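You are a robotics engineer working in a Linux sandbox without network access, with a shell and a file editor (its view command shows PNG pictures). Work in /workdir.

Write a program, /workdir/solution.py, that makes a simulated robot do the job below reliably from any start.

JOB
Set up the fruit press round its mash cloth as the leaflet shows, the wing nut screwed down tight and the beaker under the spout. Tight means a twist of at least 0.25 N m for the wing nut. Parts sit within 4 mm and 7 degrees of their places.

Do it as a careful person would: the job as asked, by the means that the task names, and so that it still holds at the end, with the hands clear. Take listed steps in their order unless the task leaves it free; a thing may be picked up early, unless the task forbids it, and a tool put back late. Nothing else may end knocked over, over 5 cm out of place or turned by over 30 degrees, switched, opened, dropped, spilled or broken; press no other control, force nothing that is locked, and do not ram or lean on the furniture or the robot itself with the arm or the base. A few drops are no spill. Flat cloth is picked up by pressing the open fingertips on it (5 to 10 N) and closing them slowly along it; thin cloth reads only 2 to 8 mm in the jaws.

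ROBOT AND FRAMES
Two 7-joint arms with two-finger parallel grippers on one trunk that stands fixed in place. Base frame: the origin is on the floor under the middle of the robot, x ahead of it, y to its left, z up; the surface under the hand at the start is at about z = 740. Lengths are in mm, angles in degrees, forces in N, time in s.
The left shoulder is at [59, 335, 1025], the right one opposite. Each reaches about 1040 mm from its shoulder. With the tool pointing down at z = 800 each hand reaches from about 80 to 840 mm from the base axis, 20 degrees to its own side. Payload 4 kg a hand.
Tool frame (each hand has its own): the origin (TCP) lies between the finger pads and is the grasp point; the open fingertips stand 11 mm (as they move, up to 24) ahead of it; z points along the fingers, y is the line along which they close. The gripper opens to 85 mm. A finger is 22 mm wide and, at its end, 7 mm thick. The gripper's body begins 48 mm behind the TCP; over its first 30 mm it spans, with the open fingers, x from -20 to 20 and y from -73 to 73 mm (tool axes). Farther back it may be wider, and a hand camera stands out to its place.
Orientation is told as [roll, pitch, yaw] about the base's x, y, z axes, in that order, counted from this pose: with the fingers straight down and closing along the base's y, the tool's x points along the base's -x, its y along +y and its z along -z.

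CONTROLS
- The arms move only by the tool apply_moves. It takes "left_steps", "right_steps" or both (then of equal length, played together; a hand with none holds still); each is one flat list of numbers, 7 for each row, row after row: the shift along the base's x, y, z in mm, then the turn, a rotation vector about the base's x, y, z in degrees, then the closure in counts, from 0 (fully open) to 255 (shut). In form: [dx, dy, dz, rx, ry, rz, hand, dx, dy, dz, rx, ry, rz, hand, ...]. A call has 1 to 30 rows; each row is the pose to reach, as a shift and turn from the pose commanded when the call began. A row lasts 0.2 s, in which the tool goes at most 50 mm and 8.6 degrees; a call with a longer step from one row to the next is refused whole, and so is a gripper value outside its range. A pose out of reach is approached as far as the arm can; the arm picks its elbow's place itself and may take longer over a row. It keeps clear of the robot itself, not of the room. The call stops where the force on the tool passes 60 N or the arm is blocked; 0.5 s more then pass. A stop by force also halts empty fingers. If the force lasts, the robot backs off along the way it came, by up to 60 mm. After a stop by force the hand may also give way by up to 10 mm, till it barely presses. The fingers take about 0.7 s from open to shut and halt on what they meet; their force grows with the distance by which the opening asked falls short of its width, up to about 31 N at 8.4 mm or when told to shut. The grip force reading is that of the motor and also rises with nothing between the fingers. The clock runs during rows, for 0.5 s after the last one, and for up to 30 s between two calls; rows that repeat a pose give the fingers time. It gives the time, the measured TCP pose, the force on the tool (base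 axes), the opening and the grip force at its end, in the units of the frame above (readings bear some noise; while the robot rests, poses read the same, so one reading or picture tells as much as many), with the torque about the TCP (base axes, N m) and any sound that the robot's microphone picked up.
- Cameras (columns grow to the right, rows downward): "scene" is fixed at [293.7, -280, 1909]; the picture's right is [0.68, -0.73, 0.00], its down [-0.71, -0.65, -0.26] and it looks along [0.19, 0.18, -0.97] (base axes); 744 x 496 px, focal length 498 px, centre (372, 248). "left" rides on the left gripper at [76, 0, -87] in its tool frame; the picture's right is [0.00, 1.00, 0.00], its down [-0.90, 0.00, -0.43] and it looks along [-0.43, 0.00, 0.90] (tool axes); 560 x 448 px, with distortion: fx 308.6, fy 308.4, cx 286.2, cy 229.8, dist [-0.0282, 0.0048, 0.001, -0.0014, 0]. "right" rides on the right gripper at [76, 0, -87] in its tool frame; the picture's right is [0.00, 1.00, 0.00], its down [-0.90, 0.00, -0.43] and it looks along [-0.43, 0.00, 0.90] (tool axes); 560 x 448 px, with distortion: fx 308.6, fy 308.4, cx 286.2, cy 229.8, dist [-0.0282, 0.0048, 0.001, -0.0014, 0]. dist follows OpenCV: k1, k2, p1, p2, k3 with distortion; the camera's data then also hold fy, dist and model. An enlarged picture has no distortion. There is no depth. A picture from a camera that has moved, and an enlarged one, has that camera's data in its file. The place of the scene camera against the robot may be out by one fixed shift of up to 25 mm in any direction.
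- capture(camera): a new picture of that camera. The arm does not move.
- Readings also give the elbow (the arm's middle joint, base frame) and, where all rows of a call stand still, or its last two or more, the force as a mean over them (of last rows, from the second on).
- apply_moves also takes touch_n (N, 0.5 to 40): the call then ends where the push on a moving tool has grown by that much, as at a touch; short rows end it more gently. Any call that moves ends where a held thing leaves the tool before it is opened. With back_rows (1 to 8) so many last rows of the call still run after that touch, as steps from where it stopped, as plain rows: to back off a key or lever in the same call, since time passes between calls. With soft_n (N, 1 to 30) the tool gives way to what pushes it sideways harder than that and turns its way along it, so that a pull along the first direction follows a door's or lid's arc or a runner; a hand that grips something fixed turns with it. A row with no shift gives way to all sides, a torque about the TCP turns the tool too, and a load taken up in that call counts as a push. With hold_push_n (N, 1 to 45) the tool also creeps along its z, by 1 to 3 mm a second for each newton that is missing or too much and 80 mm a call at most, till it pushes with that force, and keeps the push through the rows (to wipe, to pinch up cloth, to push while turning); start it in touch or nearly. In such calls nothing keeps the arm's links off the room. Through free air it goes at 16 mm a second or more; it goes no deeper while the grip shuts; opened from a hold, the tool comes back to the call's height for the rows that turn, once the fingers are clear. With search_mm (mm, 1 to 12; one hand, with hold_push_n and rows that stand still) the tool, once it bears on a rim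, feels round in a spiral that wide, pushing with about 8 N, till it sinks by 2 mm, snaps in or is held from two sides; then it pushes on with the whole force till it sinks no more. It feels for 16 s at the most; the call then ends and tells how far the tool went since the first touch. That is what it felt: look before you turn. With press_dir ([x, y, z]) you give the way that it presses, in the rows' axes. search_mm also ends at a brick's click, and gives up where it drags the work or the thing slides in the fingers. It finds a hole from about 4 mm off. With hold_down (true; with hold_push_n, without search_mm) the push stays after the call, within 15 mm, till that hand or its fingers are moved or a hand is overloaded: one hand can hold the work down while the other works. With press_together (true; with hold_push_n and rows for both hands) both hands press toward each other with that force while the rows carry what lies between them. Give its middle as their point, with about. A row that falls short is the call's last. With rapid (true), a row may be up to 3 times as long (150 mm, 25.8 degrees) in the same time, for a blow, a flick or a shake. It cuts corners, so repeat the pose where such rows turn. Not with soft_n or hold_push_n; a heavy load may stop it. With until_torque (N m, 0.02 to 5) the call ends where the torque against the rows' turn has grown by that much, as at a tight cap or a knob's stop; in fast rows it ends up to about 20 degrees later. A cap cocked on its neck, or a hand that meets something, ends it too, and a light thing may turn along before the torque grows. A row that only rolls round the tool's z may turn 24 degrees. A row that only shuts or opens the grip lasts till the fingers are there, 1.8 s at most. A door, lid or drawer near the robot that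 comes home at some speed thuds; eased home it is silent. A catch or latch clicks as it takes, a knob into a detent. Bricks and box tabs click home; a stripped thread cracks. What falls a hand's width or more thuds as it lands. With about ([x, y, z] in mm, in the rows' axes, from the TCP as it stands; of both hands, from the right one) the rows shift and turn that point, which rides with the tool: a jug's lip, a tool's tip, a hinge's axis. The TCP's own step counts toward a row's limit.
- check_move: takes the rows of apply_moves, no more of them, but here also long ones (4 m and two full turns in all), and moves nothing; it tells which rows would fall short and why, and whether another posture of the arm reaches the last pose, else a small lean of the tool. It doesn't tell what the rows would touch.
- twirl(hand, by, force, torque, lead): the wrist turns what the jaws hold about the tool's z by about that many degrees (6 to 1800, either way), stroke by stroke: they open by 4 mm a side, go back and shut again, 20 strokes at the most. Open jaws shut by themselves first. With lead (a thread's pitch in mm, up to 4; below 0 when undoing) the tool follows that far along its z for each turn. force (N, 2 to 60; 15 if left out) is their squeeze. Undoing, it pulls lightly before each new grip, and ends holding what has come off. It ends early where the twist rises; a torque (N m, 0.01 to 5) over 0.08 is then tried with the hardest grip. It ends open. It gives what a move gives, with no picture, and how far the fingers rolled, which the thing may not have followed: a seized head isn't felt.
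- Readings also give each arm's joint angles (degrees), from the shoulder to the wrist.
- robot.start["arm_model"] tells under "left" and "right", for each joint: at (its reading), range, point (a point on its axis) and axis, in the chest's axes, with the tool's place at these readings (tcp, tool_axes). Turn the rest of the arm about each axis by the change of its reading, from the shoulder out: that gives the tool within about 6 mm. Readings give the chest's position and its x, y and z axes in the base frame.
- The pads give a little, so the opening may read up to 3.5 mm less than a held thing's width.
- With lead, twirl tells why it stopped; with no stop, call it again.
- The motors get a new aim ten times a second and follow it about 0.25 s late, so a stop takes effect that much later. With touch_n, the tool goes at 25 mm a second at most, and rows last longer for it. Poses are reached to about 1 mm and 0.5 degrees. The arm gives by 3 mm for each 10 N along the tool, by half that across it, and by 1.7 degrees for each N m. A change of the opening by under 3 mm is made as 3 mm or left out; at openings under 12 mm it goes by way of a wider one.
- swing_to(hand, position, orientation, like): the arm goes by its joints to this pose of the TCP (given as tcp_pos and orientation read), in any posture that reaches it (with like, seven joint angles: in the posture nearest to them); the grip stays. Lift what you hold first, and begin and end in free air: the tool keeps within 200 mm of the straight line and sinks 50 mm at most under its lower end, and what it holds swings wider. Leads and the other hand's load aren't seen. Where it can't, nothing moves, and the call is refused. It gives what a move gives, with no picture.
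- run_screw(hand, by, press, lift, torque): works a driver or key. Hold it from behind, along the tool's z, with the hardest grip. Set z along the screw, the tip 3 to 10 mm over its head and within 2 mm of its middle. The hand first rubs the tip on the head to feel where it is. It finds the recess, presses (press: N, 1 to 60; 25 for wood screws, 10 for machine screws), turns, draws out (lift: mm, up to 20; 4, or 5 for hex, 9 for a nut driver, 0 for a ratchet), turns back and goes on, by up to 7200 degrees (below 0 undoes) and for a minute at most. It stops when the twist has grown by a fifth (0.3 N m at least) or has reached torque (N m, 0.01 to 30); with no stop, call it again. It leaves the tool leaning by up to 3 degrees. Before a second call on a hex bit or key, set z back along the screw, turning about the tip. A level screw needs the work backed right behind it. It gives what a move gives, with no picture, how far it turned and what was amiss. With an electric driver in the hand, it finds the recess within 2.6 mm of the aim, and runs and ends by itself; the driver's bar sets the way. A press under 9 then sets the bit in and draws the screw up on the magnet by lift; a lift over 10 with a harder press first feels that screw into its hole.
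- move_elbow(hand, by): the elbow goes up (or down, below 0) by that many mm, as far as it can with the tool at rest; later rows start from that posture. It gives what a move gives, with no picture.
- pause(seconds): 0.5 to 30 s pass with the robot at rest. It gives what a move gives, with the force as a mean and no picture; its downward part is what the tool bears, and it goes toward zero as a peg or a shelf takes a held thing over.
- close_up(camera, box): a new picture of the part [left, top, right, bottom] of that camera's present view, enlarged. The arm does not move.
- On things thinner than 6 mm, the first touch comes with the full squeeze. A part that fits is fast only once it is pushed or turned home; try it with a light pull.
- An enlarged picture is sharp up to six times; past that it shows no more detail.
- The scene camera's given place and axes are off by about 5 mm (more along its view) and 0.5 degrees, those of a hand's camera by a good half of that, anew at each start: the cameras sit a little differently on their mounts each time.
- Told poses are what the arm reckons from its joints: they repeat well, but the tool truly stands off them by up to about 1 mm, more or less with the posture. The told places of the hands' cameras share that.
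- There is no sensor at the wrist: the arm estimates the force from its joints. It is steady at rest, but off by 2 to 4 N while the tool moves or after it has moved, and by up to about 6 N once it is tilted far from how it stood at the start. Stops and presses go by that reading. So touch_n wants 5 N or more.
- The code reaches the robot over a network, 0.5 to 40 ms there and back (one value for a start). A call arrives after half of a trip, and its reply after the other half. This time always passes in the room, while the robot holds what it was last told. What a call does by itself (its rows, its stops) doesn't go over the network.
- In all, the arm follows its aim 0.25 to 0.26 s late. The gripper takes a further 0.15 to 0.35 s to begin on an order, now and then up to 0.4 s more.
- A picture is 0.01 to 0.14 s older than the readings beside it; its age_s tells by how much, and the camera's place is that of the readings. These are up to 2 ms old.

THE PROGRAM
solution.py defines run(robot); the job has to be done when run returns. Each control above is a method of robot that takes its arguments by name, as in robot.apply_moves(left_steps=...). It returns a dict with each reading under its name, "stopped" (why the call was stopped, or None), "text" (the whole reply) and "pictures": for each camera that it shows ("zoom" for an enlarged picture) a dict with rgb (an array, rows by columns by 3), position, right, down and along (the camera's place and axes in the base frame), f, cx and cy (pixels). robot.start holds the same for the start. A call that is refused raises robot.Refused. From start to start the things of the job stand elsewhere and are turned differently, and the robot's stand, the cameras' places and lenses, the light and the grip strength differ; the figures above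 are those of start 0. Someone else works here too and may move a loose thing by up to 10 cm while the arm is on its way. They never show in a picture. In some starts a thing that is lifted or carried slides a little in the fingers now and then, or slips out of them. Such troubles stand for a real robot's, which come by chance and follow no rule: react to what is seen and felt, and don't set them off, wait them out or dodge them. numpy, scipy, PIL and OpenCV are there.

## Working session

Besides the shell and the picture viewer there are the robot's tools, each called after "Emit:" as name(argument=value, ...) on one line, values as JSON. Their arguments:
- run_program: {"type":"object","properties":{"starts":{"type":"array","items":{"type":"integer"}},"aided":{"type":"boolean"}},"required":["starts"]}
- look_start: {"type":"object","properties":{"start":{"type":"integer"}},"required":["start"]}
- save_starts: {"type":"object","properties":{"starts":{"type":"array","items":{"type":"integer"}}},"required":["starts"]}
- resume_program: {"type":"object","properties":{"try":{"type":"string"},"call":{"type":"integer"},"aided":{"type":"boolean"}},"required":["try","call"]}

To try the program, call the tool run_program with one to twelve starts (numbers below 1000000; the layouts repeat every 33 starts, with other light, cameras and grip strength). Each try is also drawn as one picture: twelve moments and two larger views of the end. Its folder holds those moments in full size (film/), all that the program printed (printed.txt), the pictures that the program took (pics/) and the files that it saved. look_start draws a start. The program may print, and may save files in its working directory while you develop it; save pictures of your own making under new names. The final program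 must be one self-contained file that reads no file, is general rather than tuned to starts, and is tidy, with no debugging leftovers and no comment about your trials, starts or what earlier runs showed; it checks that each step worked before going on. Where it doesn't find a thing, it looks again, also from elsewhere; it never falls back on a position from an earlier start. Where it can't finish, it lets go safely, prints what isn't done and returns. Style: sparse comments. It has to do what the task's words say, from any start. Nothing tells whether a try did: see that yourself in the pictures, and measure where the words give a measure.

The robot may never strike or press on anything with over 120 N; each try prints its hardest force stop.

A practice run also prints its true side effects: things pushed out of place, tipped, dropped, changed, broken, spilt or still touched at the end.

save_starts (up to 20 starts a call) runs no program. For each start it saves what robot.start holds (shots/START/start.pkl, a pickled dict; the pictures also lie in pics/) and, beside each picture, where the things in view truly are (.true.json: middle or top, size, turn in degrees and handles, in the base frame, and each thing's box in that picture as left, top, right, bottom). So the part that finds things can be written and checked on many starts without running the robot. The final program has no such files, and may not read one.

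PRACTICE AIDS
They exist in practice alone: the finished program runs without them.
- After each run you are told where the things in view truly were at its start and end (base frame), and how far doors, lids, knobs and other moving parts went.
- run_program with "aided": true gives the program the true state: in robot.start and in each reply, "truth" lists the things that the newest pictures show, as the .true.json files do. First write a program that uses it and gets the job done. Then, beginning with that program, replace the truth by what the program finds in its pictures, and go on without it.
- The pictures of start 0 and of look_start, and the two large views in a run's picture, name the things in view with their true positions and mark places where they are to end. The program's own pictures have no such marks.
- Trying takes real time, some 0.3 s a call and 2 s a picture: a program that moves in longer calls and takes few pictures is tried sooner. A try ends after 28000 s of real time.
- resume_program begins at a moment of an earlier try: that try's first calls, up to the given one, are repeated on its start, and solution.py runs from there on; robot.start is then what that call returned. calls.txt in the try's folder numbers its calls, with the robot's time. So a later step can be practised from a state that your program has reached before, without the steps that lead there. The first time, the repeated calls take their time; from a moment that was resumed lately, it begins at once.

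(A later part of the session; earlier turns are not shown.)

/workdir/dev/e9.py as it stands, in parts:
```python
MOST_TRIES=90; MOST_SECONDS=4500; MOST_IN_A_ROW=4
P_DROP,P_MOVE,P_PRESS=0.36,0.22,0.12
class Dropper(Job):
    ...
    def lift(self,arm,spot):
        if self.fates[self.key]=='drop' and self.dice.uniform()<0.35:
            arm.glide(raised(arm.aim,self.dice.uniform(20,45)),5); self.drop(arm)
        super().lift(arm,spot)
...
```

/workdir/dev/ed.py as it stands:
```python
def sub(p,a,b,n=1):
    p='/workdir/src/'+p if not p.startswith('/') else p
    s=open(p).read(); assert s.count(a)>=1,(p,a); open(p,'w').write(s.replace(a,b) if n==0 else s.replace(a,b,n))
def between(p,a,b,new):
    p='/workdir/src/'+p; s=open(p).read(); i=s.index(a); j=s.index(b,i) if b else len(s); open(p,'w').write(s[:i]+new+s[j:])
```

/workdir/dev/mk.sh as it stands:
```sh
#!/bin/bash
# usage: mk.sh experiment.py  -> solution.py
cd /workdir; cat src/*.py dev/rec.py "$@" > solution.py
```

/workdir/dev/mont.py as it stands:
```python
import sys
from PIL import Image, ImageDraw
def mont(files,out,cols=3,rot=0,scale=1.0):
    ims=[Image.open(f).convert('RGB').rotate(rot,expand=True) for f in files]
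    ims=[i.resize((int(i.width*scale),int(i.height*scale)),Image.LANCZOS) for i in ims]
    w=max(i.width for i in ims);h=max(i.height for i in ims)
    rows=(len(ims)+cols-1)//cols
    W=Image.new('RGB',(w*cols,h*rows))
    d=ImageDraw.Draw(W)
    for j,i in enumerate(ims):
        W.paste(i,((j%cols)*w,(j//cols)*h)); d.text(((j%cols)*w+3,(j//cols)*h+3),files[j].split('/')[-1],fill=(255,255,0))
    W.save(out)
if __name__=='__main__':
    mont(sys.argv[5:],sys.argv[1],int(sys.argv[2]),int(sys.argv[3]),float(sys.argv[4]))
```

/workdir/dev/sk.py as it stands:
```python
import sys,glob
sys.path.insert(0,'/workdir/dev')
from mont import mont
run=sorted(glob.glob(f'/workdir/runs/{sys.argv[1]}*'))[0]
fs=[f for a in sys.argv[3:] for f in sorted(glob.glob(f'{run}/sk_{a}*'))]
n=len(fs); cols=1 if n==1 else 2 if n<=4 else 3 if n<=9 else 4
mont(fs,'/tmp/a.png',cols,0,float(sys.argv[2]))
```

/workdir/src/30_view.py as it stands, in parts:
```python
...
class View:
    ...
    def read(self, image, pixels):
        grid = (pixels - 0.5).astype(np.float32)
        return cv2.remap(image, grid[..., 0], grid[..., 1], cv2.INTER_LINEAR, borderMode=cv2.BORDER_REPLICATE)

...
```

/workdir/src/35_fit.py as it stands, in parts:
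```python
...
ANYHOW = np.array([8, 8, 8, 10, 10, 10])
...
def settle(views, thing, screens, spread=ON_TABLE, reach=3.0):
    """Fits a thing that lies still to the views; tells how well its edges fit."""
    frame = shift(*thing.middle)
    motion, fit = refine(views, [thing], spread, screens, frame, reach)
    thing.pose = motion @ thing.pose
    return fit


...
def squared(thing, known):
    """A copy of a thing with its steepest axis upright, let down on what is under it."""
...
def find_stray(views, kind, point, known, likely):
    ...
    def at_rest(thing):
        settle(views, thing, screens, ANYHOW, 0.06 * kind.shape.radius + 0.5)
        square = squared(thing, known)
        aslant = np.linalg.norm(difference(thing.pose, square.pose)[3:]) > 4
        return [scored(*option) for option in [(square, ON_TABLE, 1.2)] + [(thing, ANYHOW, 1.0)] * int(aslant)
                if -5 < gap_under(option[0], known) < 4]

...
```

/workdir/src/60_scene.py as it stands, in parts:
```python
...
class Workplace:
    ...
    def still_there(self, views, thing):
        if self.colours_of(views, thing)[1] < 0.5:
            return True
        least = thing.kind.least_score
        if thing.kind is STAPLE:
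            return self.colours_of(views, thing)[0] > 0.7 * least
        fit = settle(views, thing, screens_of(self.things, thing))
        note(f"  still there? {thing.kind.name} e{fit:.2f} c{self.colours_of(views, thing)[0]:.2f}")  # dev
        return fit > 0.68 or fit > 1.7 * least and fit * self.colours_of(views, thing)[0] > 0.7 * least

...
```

```bash
cd /workdir && cat > /tmp/e.py <<'EOF'
exec(open('/workdir/dev/ed.py').read())
sub('35_fit.py','''        settle(views, thing, screens, ANYHOW, 0.06 * kind.shape.radius + 0.5)
        square = squared(thing, known)
''','''        for reach in (0.06 * kind.shape.radius + 0.5, 2):
            settle(views, thing, screens, ANYHOW, reach)
        square = squared(thing, known)
''')
sub('60_scene.py','''fit > 0.68 or fit > 1.7 * least and fit''','''fit > 0.68 or fit > min(1.7 * least, 0.56) and fit''')
EOF
python /tmp/e.py
python - <<'EOF'
s=open('/workdir/dev/e9.py').read()
s=s.replace("P_DROP,P_MOVE,P_PRESS=0.36,0.22,0.12","P_DROP,P_MOVE,P_PRESS=0.3,0.4,0.1").replace("self.dice.uniform()<0.35","True").replace("SALT=1","SALT=2").replace("self.dice.uniform(20,45)","self.dice.uniform(15,70)")
open('/workdir/dev/e10.py','w').write(s)
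EOF
dev/mk.sh dev/e10.py; timeout 500 python dev/t_seek.py 030_start3 030_start16
```

```text
030_start3 56 basket half was  38 t0 now ['38 t0'] [(0.56, 0), (0.4, 180), (0.01, 90)]
030_start3 102 basket half was  -82 t0 now ['-82 t0'] [(0.52, 0), (0.41, 180), (0.03, 29)]
030_start3 145 staple block was  -127 t1 now ['-127 t0'] [(0.33, 180), (0.33, 0), (0.24, 44)]
030_start3 154 staple was  -128 t1 now ['-127 t1'] [(0.11, 1), (0.06, 180), (0.05, 137)]
030_start3 163 staple was  -127 t1 now ['-127 t1'] [(0.13, 1), (0.06, 180), (0.06, 157)]
030_start3 213 staple block was  -127 t3 now ['-127 t0'] [(0.26, 180), (0.26, 0), (0.22, 45)]
030_start3 222 staple was  -128 t3 now ['-128 t3'] [(0.09, 3), (0.06, 180), (0.05, 158)]
030_start3 417 wing nut was  -168 t90 now ['12 t90'] [(0.13, 90), (0.07, 76), (0.05, 128)]
030_start3 584 beaker was  -161 t0 now ['-162 t0'] [(0.33, 0)]
030_start16 63 basket half was  16 t90 now ['16 t90'] [(0.37, 90)]
030_start16 126 basket half was  -105 t180 now ['-105 t0'] [(0.22, 180), (0.22, 0), (0.03, 18)]
030_start16 195 basket half was  -101 t180 now ['-101 t0'] [(0.32, 180), (0.31, 0), (0.03, 123)]
```

Emit:
run_program(starts=[16,17,14,1,4,8])

```text
start 16: the program ran to its end; ended at 1497 s after 662 calls; force stops 0; side effects: none; picture: runs/031_start16/film.png
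truly, at the start (base frame, mm): press base middle [627.0, -107.0, 863.0], turned -82.0 degrees; basket half middle [735.0, 136.0, 786.0], turned 163.0 degrees; locking staple middle [583.0, -342.0, 767.0], turned -90.0 degrees; basket half middle [699.0, 338.0, 786.0], turned -105.0 degrees; locking staple middle [582.0, -406.0, 767.0], turned -90.0 degrees; half board middle [434.0, 183.0, 753.0], turned -177.0 degrees; half board middle [513.0, 317.0, 753.0], turned -93.0 degrees; notched block middle [410.0, -427.0, 750.0], turned 46.0 degrees; notched block middle [422.0, -128.0, 750.0], turned -120.0 degrees; notched block middle [499.0, -435.0, 750.0], turned -85.0 degrees; notched block middle [398.0, -313.0, 750.0], turned 42.0 degrees; pressure plate middle [682.0, -579.0, 750.0], turned -52.0 degrees; juice beaker middle [722.0, -424.0, 766.0], turned -11.0 degrees; wing nut middle [566.0, -538.0, 755.0], turned 37.0 degrees; staple block middle [583.0, -374.0, 755.0], turned -90.0 degrees
truly, at the end (base frame, mm): press base middle [627.0, -107.0, 863.0], turned -82.0 degrees; basket half middle [650.0, -71.0, 864.0], turned 98.0 degrees; locking staple middle [580.0, -114.0, 899.0], turned -82.0 degrees; basket half middle [660.0, -136.0, 864.0], turned -82.0 degrees; locking staple middle [730.0, -93.0, 899.0], turned -82.0 degrees; half board middle [659.0, -132.0, 901.0], turned -82.0 degrees; half board middle [651.0, -76.0, 901.0], turned 98.0 degrees; notched block middle [679.0, -100.0, 918.0], turned -82.0 degrees; notched block middle [659.0, -127.0, 932.0], turned 8.0 degrees; notched block middle [632.0, -107.0, 918.0], turned -82.0 degrees; notched block middle [652.0, -80.0, 932.0], turned -172.0 degrees; pressure plate middle [655.0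, -104.0, 952.0], turned 59.0 degrees; juice beaker middle [530.0, -121.0, 780.0], turned 10.0 degrees; wing nut middle [655.0, -103.0, 977.0], turned -39.0 degrees; staple block middle [583.0, -374.0, 755.0], turned -90.0 degrees
Setback: the basket half is not where it was
Setback: the basket half is not where it was
Setback: the staple is not where it was
Setback: the half board is not where it was
Setback: the notched block is not where it was
Setback: test drop
Setback: test drop
Setback: test drop
The fruit press is set up.
MB 448 calls 662 real time 1662 cpu 354

start 17: the program ran to its end; ended at 1438 s after 682 calls; force stops 0; side effects: none; picture: runs/031_start17/film.png
truly, at the start (base frame, mm): press base middle [635.0, 33.0, 863.0], turned -93.0 degrees; basket half middle [736.0, 219.0, 786.0], turned -99.0 degrees; locking staple middle [719.0, -167.0, 767.0], turned -80.0 degrees; basket half middle [680.0, 399.0, 786.0], turned -118.0 degrees; locking staple middle [730.0, -230.0, 767.0], turned -80.0 degrees; half board middle [559.0, 238.0, 753.0], turned 134.0 degrees; half board middle [508.0, 381.0, 753.0], turned -79.0 degrees; notched block middle [498.0, -358.0, 750.0], turned 65.0 degrees; notched block middle [793.0, -153.0, 750.0], turned -107.0 degrees; notched block middle [862.0, 73.0, 750.0], turned 147.0 degrees; notched block middle [671.0, -391.0, 750.0], turned 19.0 degrees; pressure plate middle [613.0, -235.0, 750.0], turned -89.0 degrees; juice beaker middle [486.0, -207.0, 766.0], turned 32.0 degrees; wing nut middle [783.0, -397.0, 755.0], turned -88.0 degrees; staple block middle [724.0, -199.0, 755.0], turned -80.0 degrees
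truly, at the end (base frame, mm): press base middle [635.0, 33.0, 863.0], turned -93.0 degrees; basket half middle [661.0, 0.0, 864.0], turned -93.0 degrees; locking staple middle [739.0, 29.0, 899.0], turned -93.0 degrees; basket half middle [664.0, 65.0, 864.0], turned 88.0 degrees; locking staple middle [588.0, 35.0, 899.0], turned -93.0 degrees; half board middle [664.0, 60.0, 901.0], turned 87.0 degrees; half board middle [662.0, 4.0, 901.0], turned -92.0 degrees; notched block middle [687.0, 31.0, 918.0], turned 87.0 degrees; notched block middle [662.0, 8.0, 932.0], turned 178.0 degrees; notched block middle [664.0, 56.0, 932.0], turned 177.0 degrees; notched block middle [639.0, 33.0, 918.0], turned 87.0 degrees; pressure plate middle [663.0, 32.0, 952.0], turned 171.0 degrees; juice beaker middle [538.0, 38.0, 780.0], turned -94.0 degrees; wing nut middle [663.0, 32.0, 977.0], turned -53.0 degrees
Setback: test drop
Setback: test drop
Setback: the staple is not where it was
Setback: test drop
Setback: the half board is not where it was
Setback: test drop
Setback: the wing nut is not where it was
Setback: test drop
The fruit press is set up.
MB 453 calls 682 real time 1610 cpu 317

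start 14: the program ran to its end; ended at 1655 s after 750 calls; force stops 0; side effects: none; picture: runs/031_start14/film.png
truly, at the start (base frame, mm): press base middle [603.0, 80.0, 863.0], turned -90.0 degrees; basket half middle [697.0, 277.0, 786.0], turned 84.0 degrees; locking staple middle [637.0, -148.0, 767.0], turned -91.0 degrees; basket half middle [658.0, 469.0, 786.0], turned 152.0 degrees; locking staple middle [635.0, -212.0, 767.0], turned -91.0 degrees; half board middle [496.0, 310.0, 753.0], turned 8.0 degrees; half board middle [466.0, 448.0, 753.0], turned -116.0 degrees; notched block middle [447.0, -124.0, 750.0], turned 98.0 degrees; notched block middle [711.0, -174.0, 750.0], turned -48.0 degrees; notched block middle [558.0, -172.0, 750.0], turned 30.0 degrees; notched block middle [630.0, -76.0, 750.0], turned 20.0 degrees; pressure plate middle [449.0, -284.0, 750.0], turned -111.0 degrees; juice beaker middle [662.0, -331.0, 766.0], turned 45.0 degrees; wing nut middle [487.0, -370.0, 755.0], turned -7.0 degrees; staple block middle [636.0, -180.0, 755.0], turned -91.0 degrees
truly, at the end (base frame, mm): press base middle [603.0, 80.0, 863.0], turned -90.0 degrees; basket half middle [630.0, 113.0, 864.0], turned 90.0 degrees; locking staple middle [707.0, 80.0, 899.0], turned -90.0 degrees; basket half middle [630.0, 47.0, 864.0], turned -90.0 degrees; locking staple middle [555.0, 80.0, 899.0], turned -90.0 degrees; half board middle [630.0, 52.0, 901.0], turned -90.0 degrees; half board middle [630.0, 108.0, 901.0], turned 90.0 degrees; notched block middle [606.0, 80.0, 918.0], turned 90.0 degrees; notched block middle [630.0, 57.0, 932.0], turned 0.0 degrees; notched block middle [630.0, 104.0, 932.0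], turned 0.0 degrees; notched block middle [655.0, 80.0, 918.0], turned -90.0 degrees; pressure plate middle [630.0, 81.0, 952.0], turned 0.0 degrees; juice beaker middle [504.0, 80.0, 780.0], turned -92.0 degrees; wing nut middle [630.0, 80.0, 977.0], turned -18.0 degrees
Setback: the basket half is not where it was
Setback: the basket half is not where it was
Setback: the staple is not where it was
Setback: test drop
Setback: test drop
Setback: test drop
Setback: the hand was caught on its way out
Setback: the notched block is not where it was
Setback: test drop
Setback: test drop
Setback: the beaker is not where it was
The fruit press is set up.
MB 513 calls 750 real time 1805 cpu 381

start 1: the program ran to its end; ended at 2189 s after 875 calls; force stops 0; side effects: none; picture: runs/031_start1/film.png
truly, at the start (base frame, mm): press base middle [754.0, -4.0, 863.0], turned 168.0 degrees; basket half middle [670.0, 256.0, 786.0], turned 82.0 degrees; locking staple middle [730.0, -227.0, 767.0], turned -92.0 degrees; basket half middle [652.0, 428.0, 786.0], turned -21.0 degrees; locking staple middle [728.0, -291.0, 767.0], turned -92.0 degrees; half board middle [524.0, 150.0, 753.0], turned -88.0 degrees; half board middle [518.0, 367.0, 753.0], turned 174.0 degrees; notched block middle [525.0, 10.0, 750.0], turned -15.0 degrees; notched block middle [790.0, -280.0, 750.0], turned 109.0 degrees; notched block middle [475.0, -203.0, 750.0], turned -76.0 degrees; notched block middle [585.0, -391.0, 750.0], turned -67.0 degrees; pressure plate middle [664.0, -494.0, 750.0], turned 96.0 degrees; juice beaker middle [566.0, -283.0, 766.0], turned 135.0 degrees; wing nut middle [553.0, -146.0, 755.0], turned 127.0 degrees; staple block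 middle [729.0, -259.0, 755.0], turned -92.0 degrees
truly, at the end (base frame, mm): press base middle [723.0, 55.0, 863.0], turned 166.0 degrees; basket half middle [749.0, 21.0, 864.0], turned -14.0 degrees; locking staple middle [734.0, 102.0, 899.0], turned 166.0 degrees; basket half middle [684.0, 36.0, 864.0], turned 167.0 degrees; locking staple middle [700.0, -45.0, 899.0], turned -12.0 degrees; half board middle [745.0, 25.0, 901.0], turned -10.0 degrees; half board middle [690.0, 34.0, 901.0], turned 170.0 degrees; notched block middle [741.0, 26.0, 932.0], turned 78.0 degrees; notched block middle [693.0, 34.0, 932.0], turned -102.0 degrees; notched block middle [723.0, 54.0, 918.0], turned -10.0 degrees; notched block middle [713.0, 7.0, 918.0], turned 170.0 degrees; pressure plate middle [717.0, 29.0, 952.0], turned -4.0 degrees; juice beaker middle [566.0, -283.0, 766.0], turned 135.0 degrees; wing nut middle [762.0, -164.0, 752.0], turned -130.0 degrees
Setback: the basket half is not where it was
Setback: test drop
Setback: the half board is not where it was
Setback: test drop
Setback: the notched block is not where it was
Setback: the notched block is not where it was
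Setback: test drop
Setback: the notched block did not come up
Setback: the notched block is not where it was
Setback: test drop
Setback: the arm was stopped: stopped in row 23 (right hand): the held thing left the tool; the commanded pose is now the measured one
Setback: test drop
Setback: the arm was stopped: stopped in row 9 (right hand): the held thing left the tool; the commanded pose is now the measured one
Setback: no wing nut is in sight
Setback: the wing nut cannot be brought to its place
Not done: wing nut, beaker, tightening the wing nut
MB 449 calls 875 real time 2300 cpu 718

start 4: the program ran to its end; ended at 521 s after 208 calls; force stops 0; side effects: none; picture: runs/031_start4/film.png
truly, at the start (base frame, mm): press base middle [625.0, 104.0, 863.0], turned -92.0 degrees; basket half middle [642.0, 345.0, 786.0], turned 94.0 degrees; locking staple middle [695.0, -103.0, 767.0], turned -90.0 degrees; basket half middle [613.0, 536.0, 786.0], turned -7.0 degrees; locking staple middle [695.0, -167.0, 767.0], turned -90.0 degrees; half board middle [446.0, 305.0, 753.0], turned -25.0 degrees; half board middle [454.0, 551.0, 753.0], turned -60.0 degrees; notched block middle [458.0, -56.0, 750.0], turned -6.0 degrees; notched block middle [512.0, -245.0, 750.0], turned -24.0 degrees; notched block middle [773.0, -224.0, 750.0], turned 45.0 degrees; notched block middle [608.0, -104.0, 750.0], turned -110.0 degrees; pressure plate middle [643.0, -306.0, 750.0], turned -169.0 degrees; juice beaker middle [531.0, -160.0, 766.0], turned 4.0 degrees; wing nut middle [774.0, -81.0, 755.0], turned 141.0 degrees
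truly, at the end (base frame, mm): press base middle [625.0, 104.0, 863.0], turned -92.0 degrees; basket half middle [653.0, 137.0, 864.0], turned 87.0 degrees; locking staple middle [693.0, -103.0, 767.0], turned -83.0 degrees; basket half middle [714.0, -160.0, 771.0], turned -137.0 degrees; locking staple middle [588.0, -181.0, 743.0], turned -20.0 degrees; half board middle [446.0, 305.0, 753.0], turned -25.0 degrees; half board middle [454.0, 551.0, 753.0], turned -60.0 degrees; notched block middle [458.0, -56.0, 750.0], turned -6.0 degrees; notched block middle [512.0, -245.0, 750.0], turned -24.0 degrees; notched block middle [773.0, -224.0, 750.0], turned 45.0 degrees; notched block middle [608.0, -104.0, 750.0], turned -110.0 degrees; pressure plate middle [643.0, -306.0, 750.0], turned -169.0 degrees; juice beaker middle [531.0, -160.0, 766.0], turned 4.0 degrees; wing nut middle [776.0, -82.0, 755.0], turned 140.0 degrees
Setback: the basket half is not where it was
Setback: the staple is not where it was
Setback: the staple is not where it was
Setback: the press is not where it was
Setback: the press is not where it was
Setback: the press is not where it was
Not done: staple, half board, half board, lower block, lower block, upper block, upper block, pressure plate, wing nut, beaker, tightening the wing nut
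MB 448 calls 208 real time 663 cpu 183

start 8: the program ran to its end; ended at 598 s after 294 calls; force stops 0; side effects: none; picture: runs/031_start8/film.png
truly, at the start (base frame, mm): press base middle [612.0, 70.0, 863.0], turned -92.0 degrees; basket half middle [705.0, 278.0, 786.0], turned 59.0 degrees; locking staple middle [660.0, -113.0, 767.0], turned -101.0 degrees; basket half middle [680.0, 461.0, 786.0], turned -137.0 degrees; locking staple middle [648.0, -176.0, 767.0], turned -101.0 degrees; half board middle [540.0, 288.0, 753.0], turned 144.0 degrees; half board middle [456.0, 449.0, 753.0], turned 94.0 degrees; notched block middle [552.0, -108.0, 750.0], turned -63.0 degrees; notched block middle [548.0, -214.0, 750.0], turned -5.0 degrees; notched block middle [622.0, -343.0, 750.0], turned -149.0 degrees; notched block middle [624.0, -273.0, 750.0], turned -20.0 degrees; pressure plate middle [480.0, -309.0, 750.0], turned -177.0 degrees; juice beaker middle [769.0, -131.0, 766.0], turned -88.0 degrees; wing nut middle [785.0, -282.0, 755.0], turned -50.0 degrees; staple block middle [654.0, -144.0, 755.0], turned -101.0 degrees
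truly, at the end (base frame, mm): press base middle [627.0, 96.0, 863.0], turned -93.0 degrees; basket half middle [658.0, 129.0, 864.0], turned 85.0 degrees; locking staple middle [729.0, 90.0, 900.0], turned -101.0 degrees; basket half middle [649.0, 55.0, 873.0], turned -92.0 degrees; locking staple middle [580.0, 92.0, 906.0], turned -128.0 degrees; half board middle [656.0, 121.0, 901.0], turned 84.0 degrees; half board middle [650.0, 66.0, 901.0], turned -96.0 degrees; notched block middle [429.0, -45.0, 750.0], turned 0.0 degrees; notched block middle [548.0, -214.0, 750.0], turned -5.0 degrees; notched block middle [622.0, -343.0, 750.0], turned -149.0 degrees; notched block middle [624.0, -273.0, 750.0], turned -20.0 degrees; pressure plate middle [480.0, -309.0, 750.0], turned -177.0 degrees; juice beaker middle [769.0, -131.0, 766.0], turned -88.0 degrees; wing nut middle [785.0, -282.0, 755.0], turned -50.0 degrees
Setback: the staple is not where it was
Setback: the half board is not where it was
Setback: the press is not where it was
Setback: the press is not where it was
Setback: the press is not where it was
Setback: the press is not where it was
Not done: lower block, lower block, upper block, upper block, pressure plate, wing nut, beaker, tightening the wing nut
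MB 453 calls 294 real time 779 cpu 165
```

```bash
cd /workdir; sed -n '/=== staple/,$p' runs/031_start4/notes.txt | grep -vE "still there|^\[[0-9]+\]   (staple|basket)" | cut -c1-190 | head -90
```

```text
[104] === staple right cost 0.8 width 30 lean 16 clock 279.8
[105]     go left [-68.9, 20.3, -48.4, 82.4, 15.3, 83.8, 60.8] 284.8
[106]     go right [20.3, 48.5, 11.0, 72.7, -6.4, 44.0, -9.8] 288.5
[108] confirm staple [ 4.81  5.28 -0.    0.   -0.01 -0.48] e0.37 c0.00 n1.00
[108] SETBACK the staple is not where it was
[108] MARK recover
[110]     go right [87.0, 47.3, 48.0, 66.1, 9.5, 61.0, -74.1] 293.7
[111] elbow 31 [75.6, 42.5, 21.5, 65.5, 31.8, 65.4, -87.7] [ 0.24 -0.28 -0.21  0.25 -0.17 -0.42] 295.4
[113]     go right [30.8, 22.0, -13.5, 90.4, 21.3, 34.7, -25.9] 297.9
[115]     go right [-17.3, 59.9, -70.0, 59.3, 15.9, 65.2, 61.8] 300.8
[116] elbow 87 [-1.0, 45.3, -17.9, 60.4, -33.5, 69.5, 89.2] [-0.13 -0.01 -0.61  0.2   0.14 -0.36] 303.5
[117]   assembly [-0.06 -0.55 -0.   -0.01  0.01 -0.1 ] e0.74
[117] VERIFY basket half 0.6 mm 0.4 deg e0.68/0.67
[117]   colours 0.59 0.01
[117] VERIFY basket half 0.9 mm 0.5 deg e0.74/0.73
[117]   colours 0.39 0.03
[118]     go right [77.0, 36.9, 70.5, 102.6, -26.8, 33.5, -17.2] 308.9
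[119] elbow 55 [51.8, 23.9, 26.8, 101.7, 25.7, 32.9, -63.2] [-0.03 -0.22 -0.34 -0.05 -0.19  0.  ] 311.6
[121]     go right [-45.8, 38.5, -59.8, 95.9, 14.1, 35.4, 35.7] 314.7
[122] elbow 48 [-22.4, 26.5, -19.2, 96.9, -30.7, 39.0, 72.6] [-0.26  0.07  0.16  0.06  0.06 -0.04] 317.2
[123] gone: staple block [ 714.75 -147.47  740.16]
[123] gone: staple [ 716.18 -117.01  770.45]
[124]     go right [23.4, 55.2, 39.5, 47.8, -40.9, 85.8, -84.3] 323.3
[126]     go right [24.0, 59.9, 29.1, 32.0, -24.9, 92.1, 6.0] 327.3
[128]     go right [29.3, 49.7, 13.3, 52.9, -1.8, 74.1, 114.5] 331.8
[129] SEEK staple block at [ 694.81 -133.32  754.24] in 3 views: [array([ 696.7 , -133.47,  744.1 ])]
[129] FOUND staple block [ 694.55 -134.63  755.17] 90 t0
[131]     go right [28.6, 59.3, 43.3, 45.4, -45.7, 85.3, -88.4] 354.1
[134]     go right [29.5, 59.1, 32.4, 40.8, -27.3, 85.6, 6.0] 358.2
[137]     go right [30.9, 55.3, 18.4, 46.9, -6.5, 75.6, 115.8] 362.8
[139] SEEK staple at [ 694.6  -101.77  779.93] in 6 views: [array([ 693.97, -102.5 ,  782.7 ]), array([ 694.  , -166.8 ,  781.92])]
[139] FOUND staple [ 694.77 -102.65  767.6 ] 90 t0
[141]     go right [24.5, 57.0, 43.2, 51.1, -44.9, 83.9, -81.0] 390.7
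[142] elbow 27 [16.0, 53.6, 18.4, 50.5, -24.9, 77.8, -89.6] [-0.32  0.2   0.09  0.1   0.1  -0.08] 392.4
[145]     go right [15.3, 54.0, 2.8, 47.5, -2.4, 79.1, 1.9] 396.5
[148]     go right [14.8, 53.8, -12.6, 49.9, 20.1, 76.4, 93.1] 400.6
[150] SEEK staple at [ 694.62 -165.96  780.31] in 6 views: [array([ 694.42, -166.26,  783.62])]
[150] FOUND staple [ 694.68 -166.72  767.56] 91 t0
[150] MARK step
[150] === staple right cost 0.6 width 30 lean 16 clock 400.6
[151]     go right [22.5, 46.4, 11.0, 77.2, -5.7, 41.6, -11.0] 425.0
[153] confirm staple [-0.53  0.09 -0.07  0.   -0.   -1.1 ] e0.63 c0.52 n1.00
[156]   gripped None gap 29.9 of 30 force [ 1.8 -2.4  0.4] off [ 0.12 -0.52 -0.27 -0.2   0.08  0.21]
[158]   grasp [-0.11 -0.03 -0.   -0.1  -0.1   0.15] e0.77
[162]   hold [-0.1  -0.05 -0.   -0.07 -0.13  0.16] e0.56/0.61/0.59 gap 29.9 f [-0.1 -1.9 -3. ]
[163]     go right [52.5, 44.0, 16.9, 43.6, -0.7, 81.7, -43.1] 437.1
[165]   hold [ 0.22 -0.29 -0.22  0.54 -0.81  0.53] e0.61/0.77/0.46 gap 29.9 f [ 0.8 -1.2 -0.8]
[165]   assembly [-0.03 -0.22  0.21 -0.01 -0.02  0.06] e0.82
[166]     go right [54.9, 44.7, 19.2, 54.1, -1.4, 71.0, -43.8] 439.4
[168]   hold [ 0.25 -0.32 -0.21  0.58 -0.82  0.56] e0.76/0.76/0.76 gap 29.9 f [ 1.4 -1.1 -0.3]
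[168]   assembly [-0.    0.08  0.31  0.   -0.01 -0.02] e0.82
[168]   lugs [-11.34 -75.59 162.     9.49 -75.29 162.  ]
[171]   hold [ 0.25 -0.33 -0.21  0.59 -0.81  0.57] e0.73/0.74/0.58 gap 29.9 f [ 1.9 -3.   1.1]
[171]   assembly [ 0.01  0.09  0.18 -0.   -0.03  0.02] e0.82
[171]   lugs [-11.32 -75.95 162.     9.53 -75.68 162.  ]
[171]   line up [-0.48 -0.12  0.14 -0.01 -0.04  0.01] lag [ 0.08  0.03  0.02  0.06  0.01 -0.06]
[171] MARK lower
[172]   lowered:  left 1.1 force [ 1.5 -3.4  2.9] lag [ 0.08 -0.34  2.08  0.17 -0.05 -0.15]
[173]   let go: gap 35.6 force [ 1.1 -2.3 -0.3] way [-38.07   2.17  43.7 ]
[176]   assembly [ 0.09 -0.14  0.15 -0.01  0.02 -0.07] e0.77
[176] VERIFY staple 1.9 mm 1.0 deg e0.58/0.59
[176]   colours 0.85 1.00
[176] MARK step
[176] TEST MOVE press base by [45.63 47.4 ] from [651.93 103.91]
[176] === staple left cost 1.8 width 30 lean 24 clock 449.8
[177]     go right [-13.2, 15.2, 30.2, 84.0, -7.8, 82.9, 83.2] 454.6
[178]     go left [35.1, 61.3, -16.4, 48.8, 36.4, 56.9, -57.6] 460.1
[180] confirm staple [-3.25  0.24  0.02  0.   -0.    2.59] e0.33 c0.47 n1.00
[180] SETBACK the staple is not where it was
[180] MARK recover
[182]     go left [49.2, 28.9, 2.5, 88.5, 49.6, 61.4, -101.5] 464.6
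[184]     go left [-12.8, 15.1, -36.1, 103.1, 23.4, 30.6, -21.1] 467.3
[186]     go left [-55.5, 54.1, -81.0, 88.3, 23.2, 47.9, 45.7] 469.8
[187] elbow 119 [-31.0, 30.4, -22.6, 89.1, -39.3, 54.5, 93.9] [-0.04 -0.29 -0.41 -0.24  0.02 -0.14] 473.0
[188]   assembly [ 0.05  0.03  0.02 -0.01 -0.04  0.16] e0.14
[188]   assembly [ 0.35  0.3  -0.08  0.01 -0.05  0.26] e0.47
[188] SETBACK the press is not where it was
[188] MARK recover
[190]     go left [87.8, 46.2, 74.8, 89.7, -8.8, 48.0, -56.1] 482.4
[191] elbow 81 [63.5, 30.1, 24.7, 88.6, 37.7, 55.4, -93.1] [ 0.02  0.11  0.79 -0.01 -0.12  0.13] 485.1
[193]     go left [1.1, 12.8, -18.1, 103.4, 11.2, 29.4, -10.5] 487.9
[195]     go left [-52.1, 44.5, -65.5, 88.1, 1.2, 45.8, 63.0] 490.5
[196] elbow 67 [-29.4, 29.8, -20.2, 89.2, -40.5, 55.1, 94.9] [-0.14 -0.29 -0.01  0.07 -0.12 -0.16] 493.0
[197]   assembly [ 0.14  0.24 -0.01 -0.   -0.03  0.13] e0.14
[197]   assembly [ 0.36  0.24 -0.14  0.   -0.05  0.23] e0.46
[197] SETBACK the press is not where it was
[197] MARK recover
[199]     go left [88.0, 46.9, 76.0, 89.6, -10.7, 48.2, -54.4] 502.5
[200] elbow 85 [61.1, 29.7, 21.1, 88.5, 39.5, 56.3, -94.4] [ 0.42  0.11  0.39 -0.17  0.01  0.06] 505.4
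[202]     go left [0.3, 12.8, -19.2, 103.7, 12.0, 28.9, -11.5] 508.1
```

View /workdir/runs/031_start4/film.png

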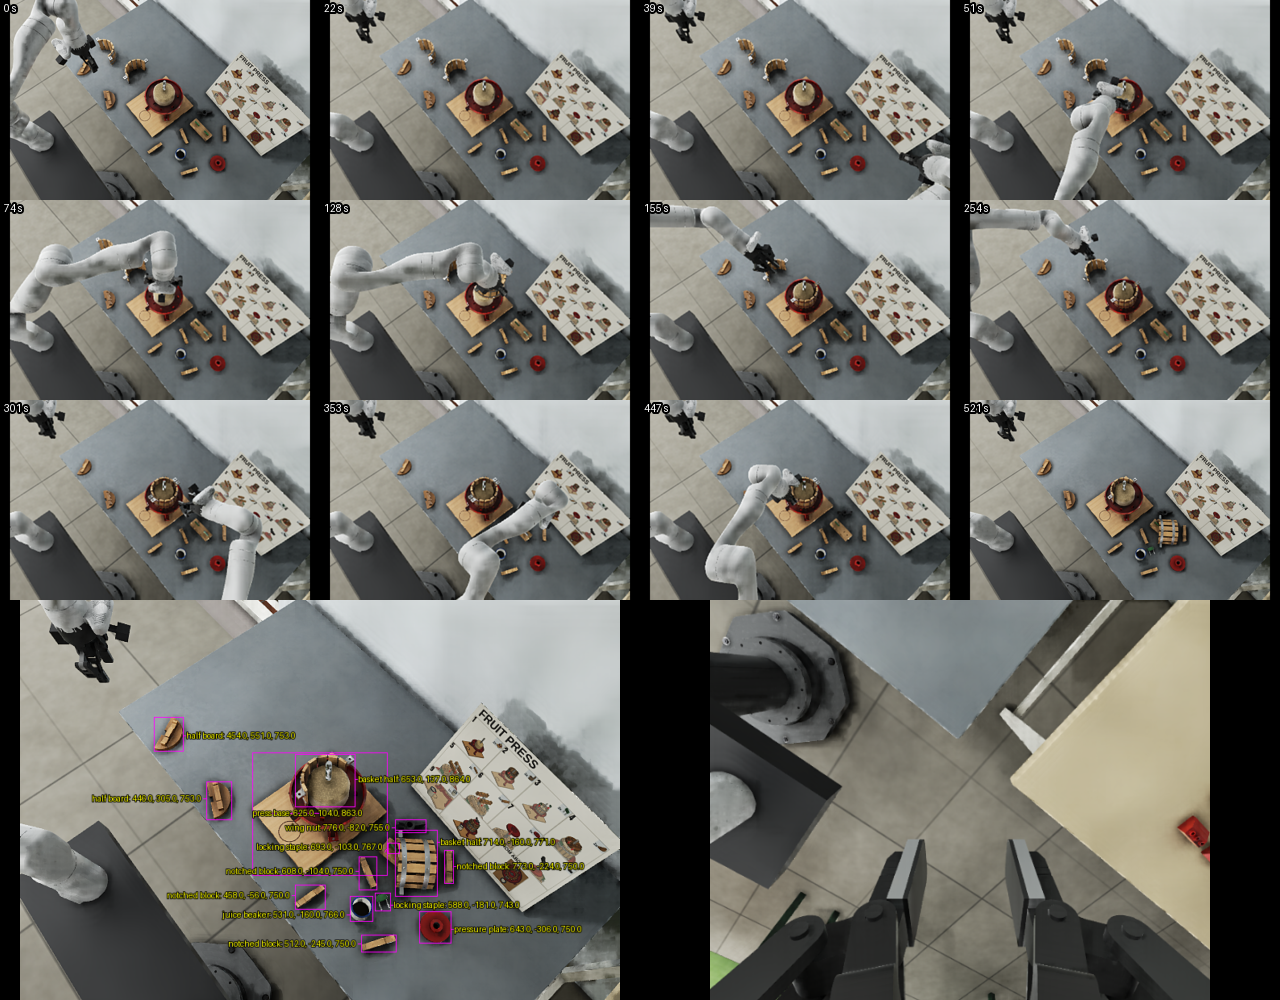

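```bash
cd /workdir && grep -E "TEST|FOUND|SETBACK|===|PRESS MOVED|gone|VERIFY|base fits|^\[[0-9]+\] press base" runs/031_start8/notes.txt | cut -c1-150; sed -n '/TEST MOVE press/,$p' runs/031_start8/notes.txt | cut -c1-170 | head -24
```

```text
[33] base fits [0.62 0.66 0.92 0.88 0.66 0.86 0.82 0.86 0.87 0.86 0.88 0.88 0.86]
[33] press base [639.2  68.8 739.5] -91.9 0.05
[33] === basket half left cost 0.4 width 7 lean 24 clock 63.9
[53] VERIFY basket half 0.8 mm 0.3 deg e0.72/0.62
[53] === basket half left cost 0.4 width 7 lean 24 clock 124.2
[73] VERIFY basket half 0.4 mm 0.3 deg e0.74/0.66
[73] === staple right cost 0.6 width 30 lean 8 clock 152.9
[100] VERIFY staple 2.6 mm 1.3 deg e0.54/0.58
[100] TEST MOVE staple block by [27.17  3.48] from [ 654.12 -144.12]
[100] === staple left cost 1.6 width 30 lean 16 clock 184.6
[104] SETBACK the staple is not where it was
[111] VERIFY staple 2.4 mm 1.7 deg e0.61/0.61
[116] gone: staple block [ 682.26 -141.09  740.26]
[123] FOUND staple block [ 654.26 -143.81  755.19] 80 t0
[133] FOUND staple [ 660.23 -112.42  767.64] 80 t0
[133] === staple left cost 1.2 width 30 lean 16 clock 265.1
[160] VERIFY staple 0.7 mm 0.6 deg e0.68/0.67
[160] === half board left cost 1.5 width 14 lean 8 clock 317.8
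[180] VERIFY half board 0.8 mm 0.3 deg e0.74/0.64
[180] TEST MOVE half board by [ 21.72 -25.65] from [458.73 421.6 ]
[180] === half board left cost 3.0 width 14 lean 8 clock 347.3
[182] SETBACK the half board is not where it was
[189] VERIFY half board 0.8 mm 0.7 deg e0.62/0.62
[199] FOUND half board [455.86 449.67 752.72] 94 t0
[199] === half board left cost 3.0 width 14 lean 8 clock 386.9
[221] VERIFY half board 0.8 mm 0.0 deg e0.78/0.68
[221] TEST MOVE press base by [34.19 55.9 ] from [637.4  68.9]
[221] === lower block left cost 0.8 width 14 lean 4 clock 449.0
[240] SETBACK, trying again: the press is not where it was
[250] SETBACK, trying again: the press is not where it was
[260] SETBACK the press is not where it was
[278] SETBACK the press is not where it was
[285] SETBACK the press is not where it was
[292] SETBACK the press is not where it was
[221] TEST MOVE press base by [34.19 55.9 ] from [637.4  68.9]
[221] === lower block left cost 0.8 width 14 lean 4 clock 449.0
[222]     go left [40.3, 52.5, 1.2, 66.6, -3.1, 57.1, 25.4] 460.2
[223] confirm notched block [ 0.23 -0.98  0.   -0.   -0.    0.18] e0.87 c0.98 n1.00
[226]   gripped None gap 14.1 of 14 force [-0.8 -1.5  1. ] off [ 0.19 -0.01 -0.12 -0.17 -0.11 -0.1 ]
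[227]   grasp [-0.04 -0.01  0.07 -0.03  0.14  0.18] e0.84
[230]   hold [-0.05 -0.01  0.07 -0.03  0.14  0.17] e0.84/0.85/0.85 gap 14.1 f [-2.4 -2.1 -1. ]
[231]     go left [12.1, 41.7, -6.3, 48.7, 0.2, 88.7, 74.9] 471.9
[232]   hold [-0.01 -0.02  0.09 -0.03  0.14  0.11] e0.71/0.73/0.73 gap 14.1 f [-1.3 -1.8  2.1]
[232]   assembly [-0.16  0.46 -0.05  0.01  0.01 -0.39] e0.14
[232]   assembly [ 1.64  0.8  -0.05  0.   -0.03 -1.5 ] e0.35
[233]     go left [94.4, 30.2, 67.7, 106.1, 11.2, 31.9, -60.4] 477.5
[234] elbow 37 [73.3, 20.4, 33.4, 105.5, 42.4, 40.1, -88.0] [ 0.19 -0.08  0.07 -0.12  0.17  0.03] 479.6
[236]     go left [22.1, 9.6, 1.1, 106.8, 6.8, 28.2, -11.3] 482.1
[238]     go left [-45.5, 32.8, -48.7, 95.2, -23.5, 43.8, 80.6] 484.9
[239] elbow 28 [-27.2, 25.7, -18.9, 95.9, -44.5, 52.2, 96.9] [-0.06  0.11  0.07 -0.1  -0.22  0.14] 486.7
[240]   assembly [-0.38 -0.13  0.07  0.02 -0.   -0.66] e0.21
[240]   assembly [-1.28  1.89 -0.    0.01 -0.01 -1.01] e0.44
[240] SETBACK, trying again: the press is not where it was
[241]     go left [11.9, 42.2, -7.7, 47.7, 1.6, 89.6, 74.2] 492.5
[242]   hold [-0.   -0.03  0.1  -0.03  0.14  0.08] e0.70/0.70/0.70 gap 14.1 f [-2.4 -0.3 -0.1]
[242]   assembly [-0.21  0.35  0.02 -0.01  0.01 -0.44] e0.14
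[242]   assembly [ 1.57  0.9  -0.05  0.01 -0.03 -1.36] e0.36
[243]     go left [93.8, 29.4, 65.8, 106.3, 14.8, 32.0, -63.7] 498.2
```

```bash
cd /workdir && grep -E "TEST|FOUND|SETBACK|===|PRESS MOVED|gone|base fits|^\[[0-9]+\] press base" runs/031_start1/notes.txt | cut -c1-150; grep -E "PRESS MOVED|TEST MOVE press|base fits|^\[[0-9]+\] press base" runs/030_start3/notes.txt | cut -c1-150
```

```text
[32] base fits [0.4  0.19 0.43 0.55 0.44 0.36 0.11 0.18 0.14 0.12 0.14 0.09]
[63] base fits [0.8  0.92 0.74 0.87 0.74 0.87 0.87 0.89 0.88 0.84 0.82]
[63] press base [716.2  27.9 739.9] 166.5 0.01
[63] === basket half left cost 0.5 width 7 lean 24 clock 125.1
[83] TEST MOVE basket half by [-74.15   5.81] from [665.04 222.89]
[83] === basket half left cost 2.0 width 7 lean 32 clock 188.3
[86] SETBACK the basket half is not where it was
[104] FOUND basket half [669.73 255.58 785.87] 82 t0
[104] === basket half left cost 2.0 width 7 lean 32 clock 233.2
[124] === staple right cost 1.5 width 30 lean 16 clock 293.7
[151] === staple right cost 4.4 width 6 lean 40 clock 327.1
[162] TEST DROP staple at [ 731.1  -229.76  795.96]
[162] SETBACK test drop
[185] FOUND staple [ 730.03 -228.09  767.53] 88 t0
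[185] === staple right cost 4.4 width 6 lean 40 clock 381.7
[211] TEST MOVE half board by [-38.31  21.68] from [545.98 363.95]
[211] === half board right cost 2.5 width 14 lean 32 clock 429.4
[213] SETBACK the half board is not where it was
[235] FOUND half board [517.63 366.9  750.31] 174 t1
[235] === half board right cost 2.8 width 14 lean 32 clock 483.7
[256] === half board right cost 3.3 width 14 lean 40 clock 549.0
[266] TEST DROP half board at [522.83 177.71 793.11]
[266] SETBACK test drop
[285] FOUND half board [518.63 155.37 752.76] -87 t0
[285] === half board right cost 3.6 width 14 lean 40 clock 605.3
[308] TEST MOVE notched block by [ 32.72 -37.5 ] from [ 476.03 -202.87]
[308] === lower block left cost 1.0 width 14 lean 16 clock 676.6
[311] SETBACK the notched block is not where it was
[333] FOUND notched block [ 475.66 -202.99  750.17] 104 t0
[333] === lower block right cost 1.1 width 14 lean 16 clock 750.7
[352] TEST MOVE notched block by [11.74 36.83] from [ 475.66 -202.99]
[352] === lower block left cost 1.1 width 14 lean 12 clock 804.4
[355] SETBACK the notched block is not where it was
[376] FOUND notched block [ 475.48 -203.38  752.26] -76 t1
[376] === lower block left cost 1.2 width 14 lean 16 clock 870.7
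[396] === upper block right cost 2.5 width 14 lean 40 clock 923.4
[407] TEST DROP notched block at [524.52   9.93 759.79]
[407] SETBACK test drop
[426] FOUND notched block [521.29  11.17 750.16] 164 t0
[426] === upper block right cost 2.1 width 14 lean 40 clock 991.1
[434] SETBACK the notched block did not come up
[453] FOUND notched block [520.53  11.04 751.96] -15 t0
[472] === upper block right cost 1.9 width 14 lean 40 clock 1129.7
[493] TEST MOVE notched block by [-23.35  82.65] from [ 790.71 -280.77]
[493] === upper block right cost 2.5 width 14 lean 24 clock 1174.0
[496] SETBACK the notched block is not where it was
[518] FOUND notched block [ 789.52 -281.03  749.96] 109 t0
[518] === upper block right cost 3.2 width 14 lean 24 clock 1230.0
[538] === pressure plate right cost 1.4 width 30 lean 24 clock 1282.5
[547] TEST DROP pressure plate at [ 663.33 -495.48  758.72]
[547] SETBACK test drop
[567] FOUND pressure plate [ 662.41 -494.66  751.54] -149 t1
[567] === pressure plate right cost 1.4 width 30 lean 24 clock 1340.3
[577] SETBACK the arm was stopped: stopped in row 23 (right hand): the held thing left the tool; the commanded pose is now the measured one
[599] FOUND pressure plate [ 766.37 -116.3   759.96] -35 t16
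[617] === upper block right cost 1.6 width 14 lean 28 clock 1460.0
[636] === pressure plate right cost 1.4 width 30 lean 24 clock 1488.3
[653] === wing nut right cost 1.0 width 27.2 lean 24 clock 1521.1
[662] TEST DROP wing nut at [ 552.2  -146.16  755.95]
[662] SETBACK test drop
[681] FOUND wing nut [ 547.04 -151.2   754.82] 125 t0
[681] === wing nut right cost 0.9 width 27.2 lean 24 clock 1575.0
[692] SETBACK the arm was stopped: stopped in row 9 (right hand): the held thing left the tool; the commanded pose is now the measured one
[810] SETBACK no wing nut is in sight
[873] FOUND wing nut [ 761.74 -164.98  751.7 ] 50 t118
[873] SETBACK the wing nut cannot be brought to its place
[32] base fits [0.87 0.63 0.94 0.89 0.91 0.83 0.84 0.81 0.83 0.85 0.86 0.92 0.9  0.9 ]
[32] press base [668.8  11.9 739.6] -88.9 0.05
[43] PRESS MOVED [29.5  -7.03 -0.   -0.   -0.    0.13]
[367] TEST MOVE press base by [-51.81 -25.26] from [698.54   5.42]
[379] PRESS MOVED [51.49 24.95  0.    0.   -0.   -0.08]
```

```bash
cd /workdir && sed -n '/^\[681\] ===/,$p' runs/031_start1/notes.txt | grep -E "SEEK|FOUND|SETBACK|gone|hold|go " | grep -vE "^\[(69[3-9]|[78][0-9][0-9])\] +go" | cut -c1-170; python dev/sk.py 031_start1 0.6 873_seek
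```

```text
[682]     go right [-10.0, 55.1, -32.5, 77.7, 4.5, 61.8, 109.8] 1593.7
[691]   hold [-0.22 -0.05  0.01  0.04  0.22 -0.23] e0.65/0.70/0.70 gap 26.9 f [ 0.4  1.3 -3.3]
[692]     go right [6.8, 42.8, -5.0, 73.3, -22.5, 66.5, 100.2] 1605.7
[692] SETBACK the arm was stopped: stopped in row 9 (right hand): the held thing left the tool; the commanded pose is now the measured one
[714] SEEK wing nut at [ 731.72 -193.41  783.64] in 3 views: [array([ 740.2 , -223.8 ,  767.59]), array([ 737.21, -147.19,  786.54])]
[722] SEEK wing nut at [ 674.43 -107.46  998.44] in 3 views: [array([645.58, -31.54, 960.89]), array([ 700.09, -191.79,  933.37])]
[729] SEEK wing nut at [644.19  -4.96 888.61] in 3 views: [array([701.62,  12.36, 982.95]), array([602.64, -29.29, 974.56])]
[756] SEEK wing nut at [734.53 101.31 896.79] in 3 views: [array([823.06,  93.15, 998.98]), array([681.  ,  63.62, 981.93])]
[766] SEEK wing nut at [ 751.03 -234.25  739.54] in 3 views: [array([ 745.54, -228.2 ,  758.56]), array([ 681.98, -279.87,  850.05])]
[773] SEEK wing nut at [794.47 -67.04 784.34] in 3 views: [array([ 748.81, -125.33,  959.42]), array([822.15,   2.15, 750.  ])]
[798] SEEK wing nut at [ 566.29 -280.58  783.8 ] in 3 views: [array([ 568.01, -282.29,  780.06]), array([ 571.74, -204.39,  939.96])]
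[804] SEEK wing nut at [ 697.07 -147.77  777.26] in 3 views: [array([ 623.9 , -166.19,  947.02]), array([701.42, -69.73, 780.12])]
[810] SEEK wing nut at [ 440.57 -186.64  795.97] in 3 views: [array([ 476.21, -250.15,  965.56]), array([ 388.28, -258.4 ,  833.17])]
[810] SETBACK no wing nut is in sight
[831] SEEK wing nut at [648.41  -6.43 876.34] in 3 views: [array([596.73, -33.85, 956.92]), array([720.78,  28.45, 958.88])]
[840] SEEK wing nut at [ 731.52 -194.    783.8 ] in 3 views: [array([ 739.91, -224.37,  768.14]), array([ 737.36, -147.01,  784.08])]
[848] SEEK wing nut at [654.98 -81.28 962.66] in 3 views: [array([641.43, -37.21, 954.06]), array([ 687.88, -121.24,  956.34])]
[873] SEEK wing nut at [ 758.2  -191.06  792.57] in 3 views: [array([ 744.17, -208.95,  813.14])]
[873] FOUND wing nut [ 761.74 -164.98  751.7 ] 50 t118
[873] SETBACK the wing nut cannot be brought to its place
```

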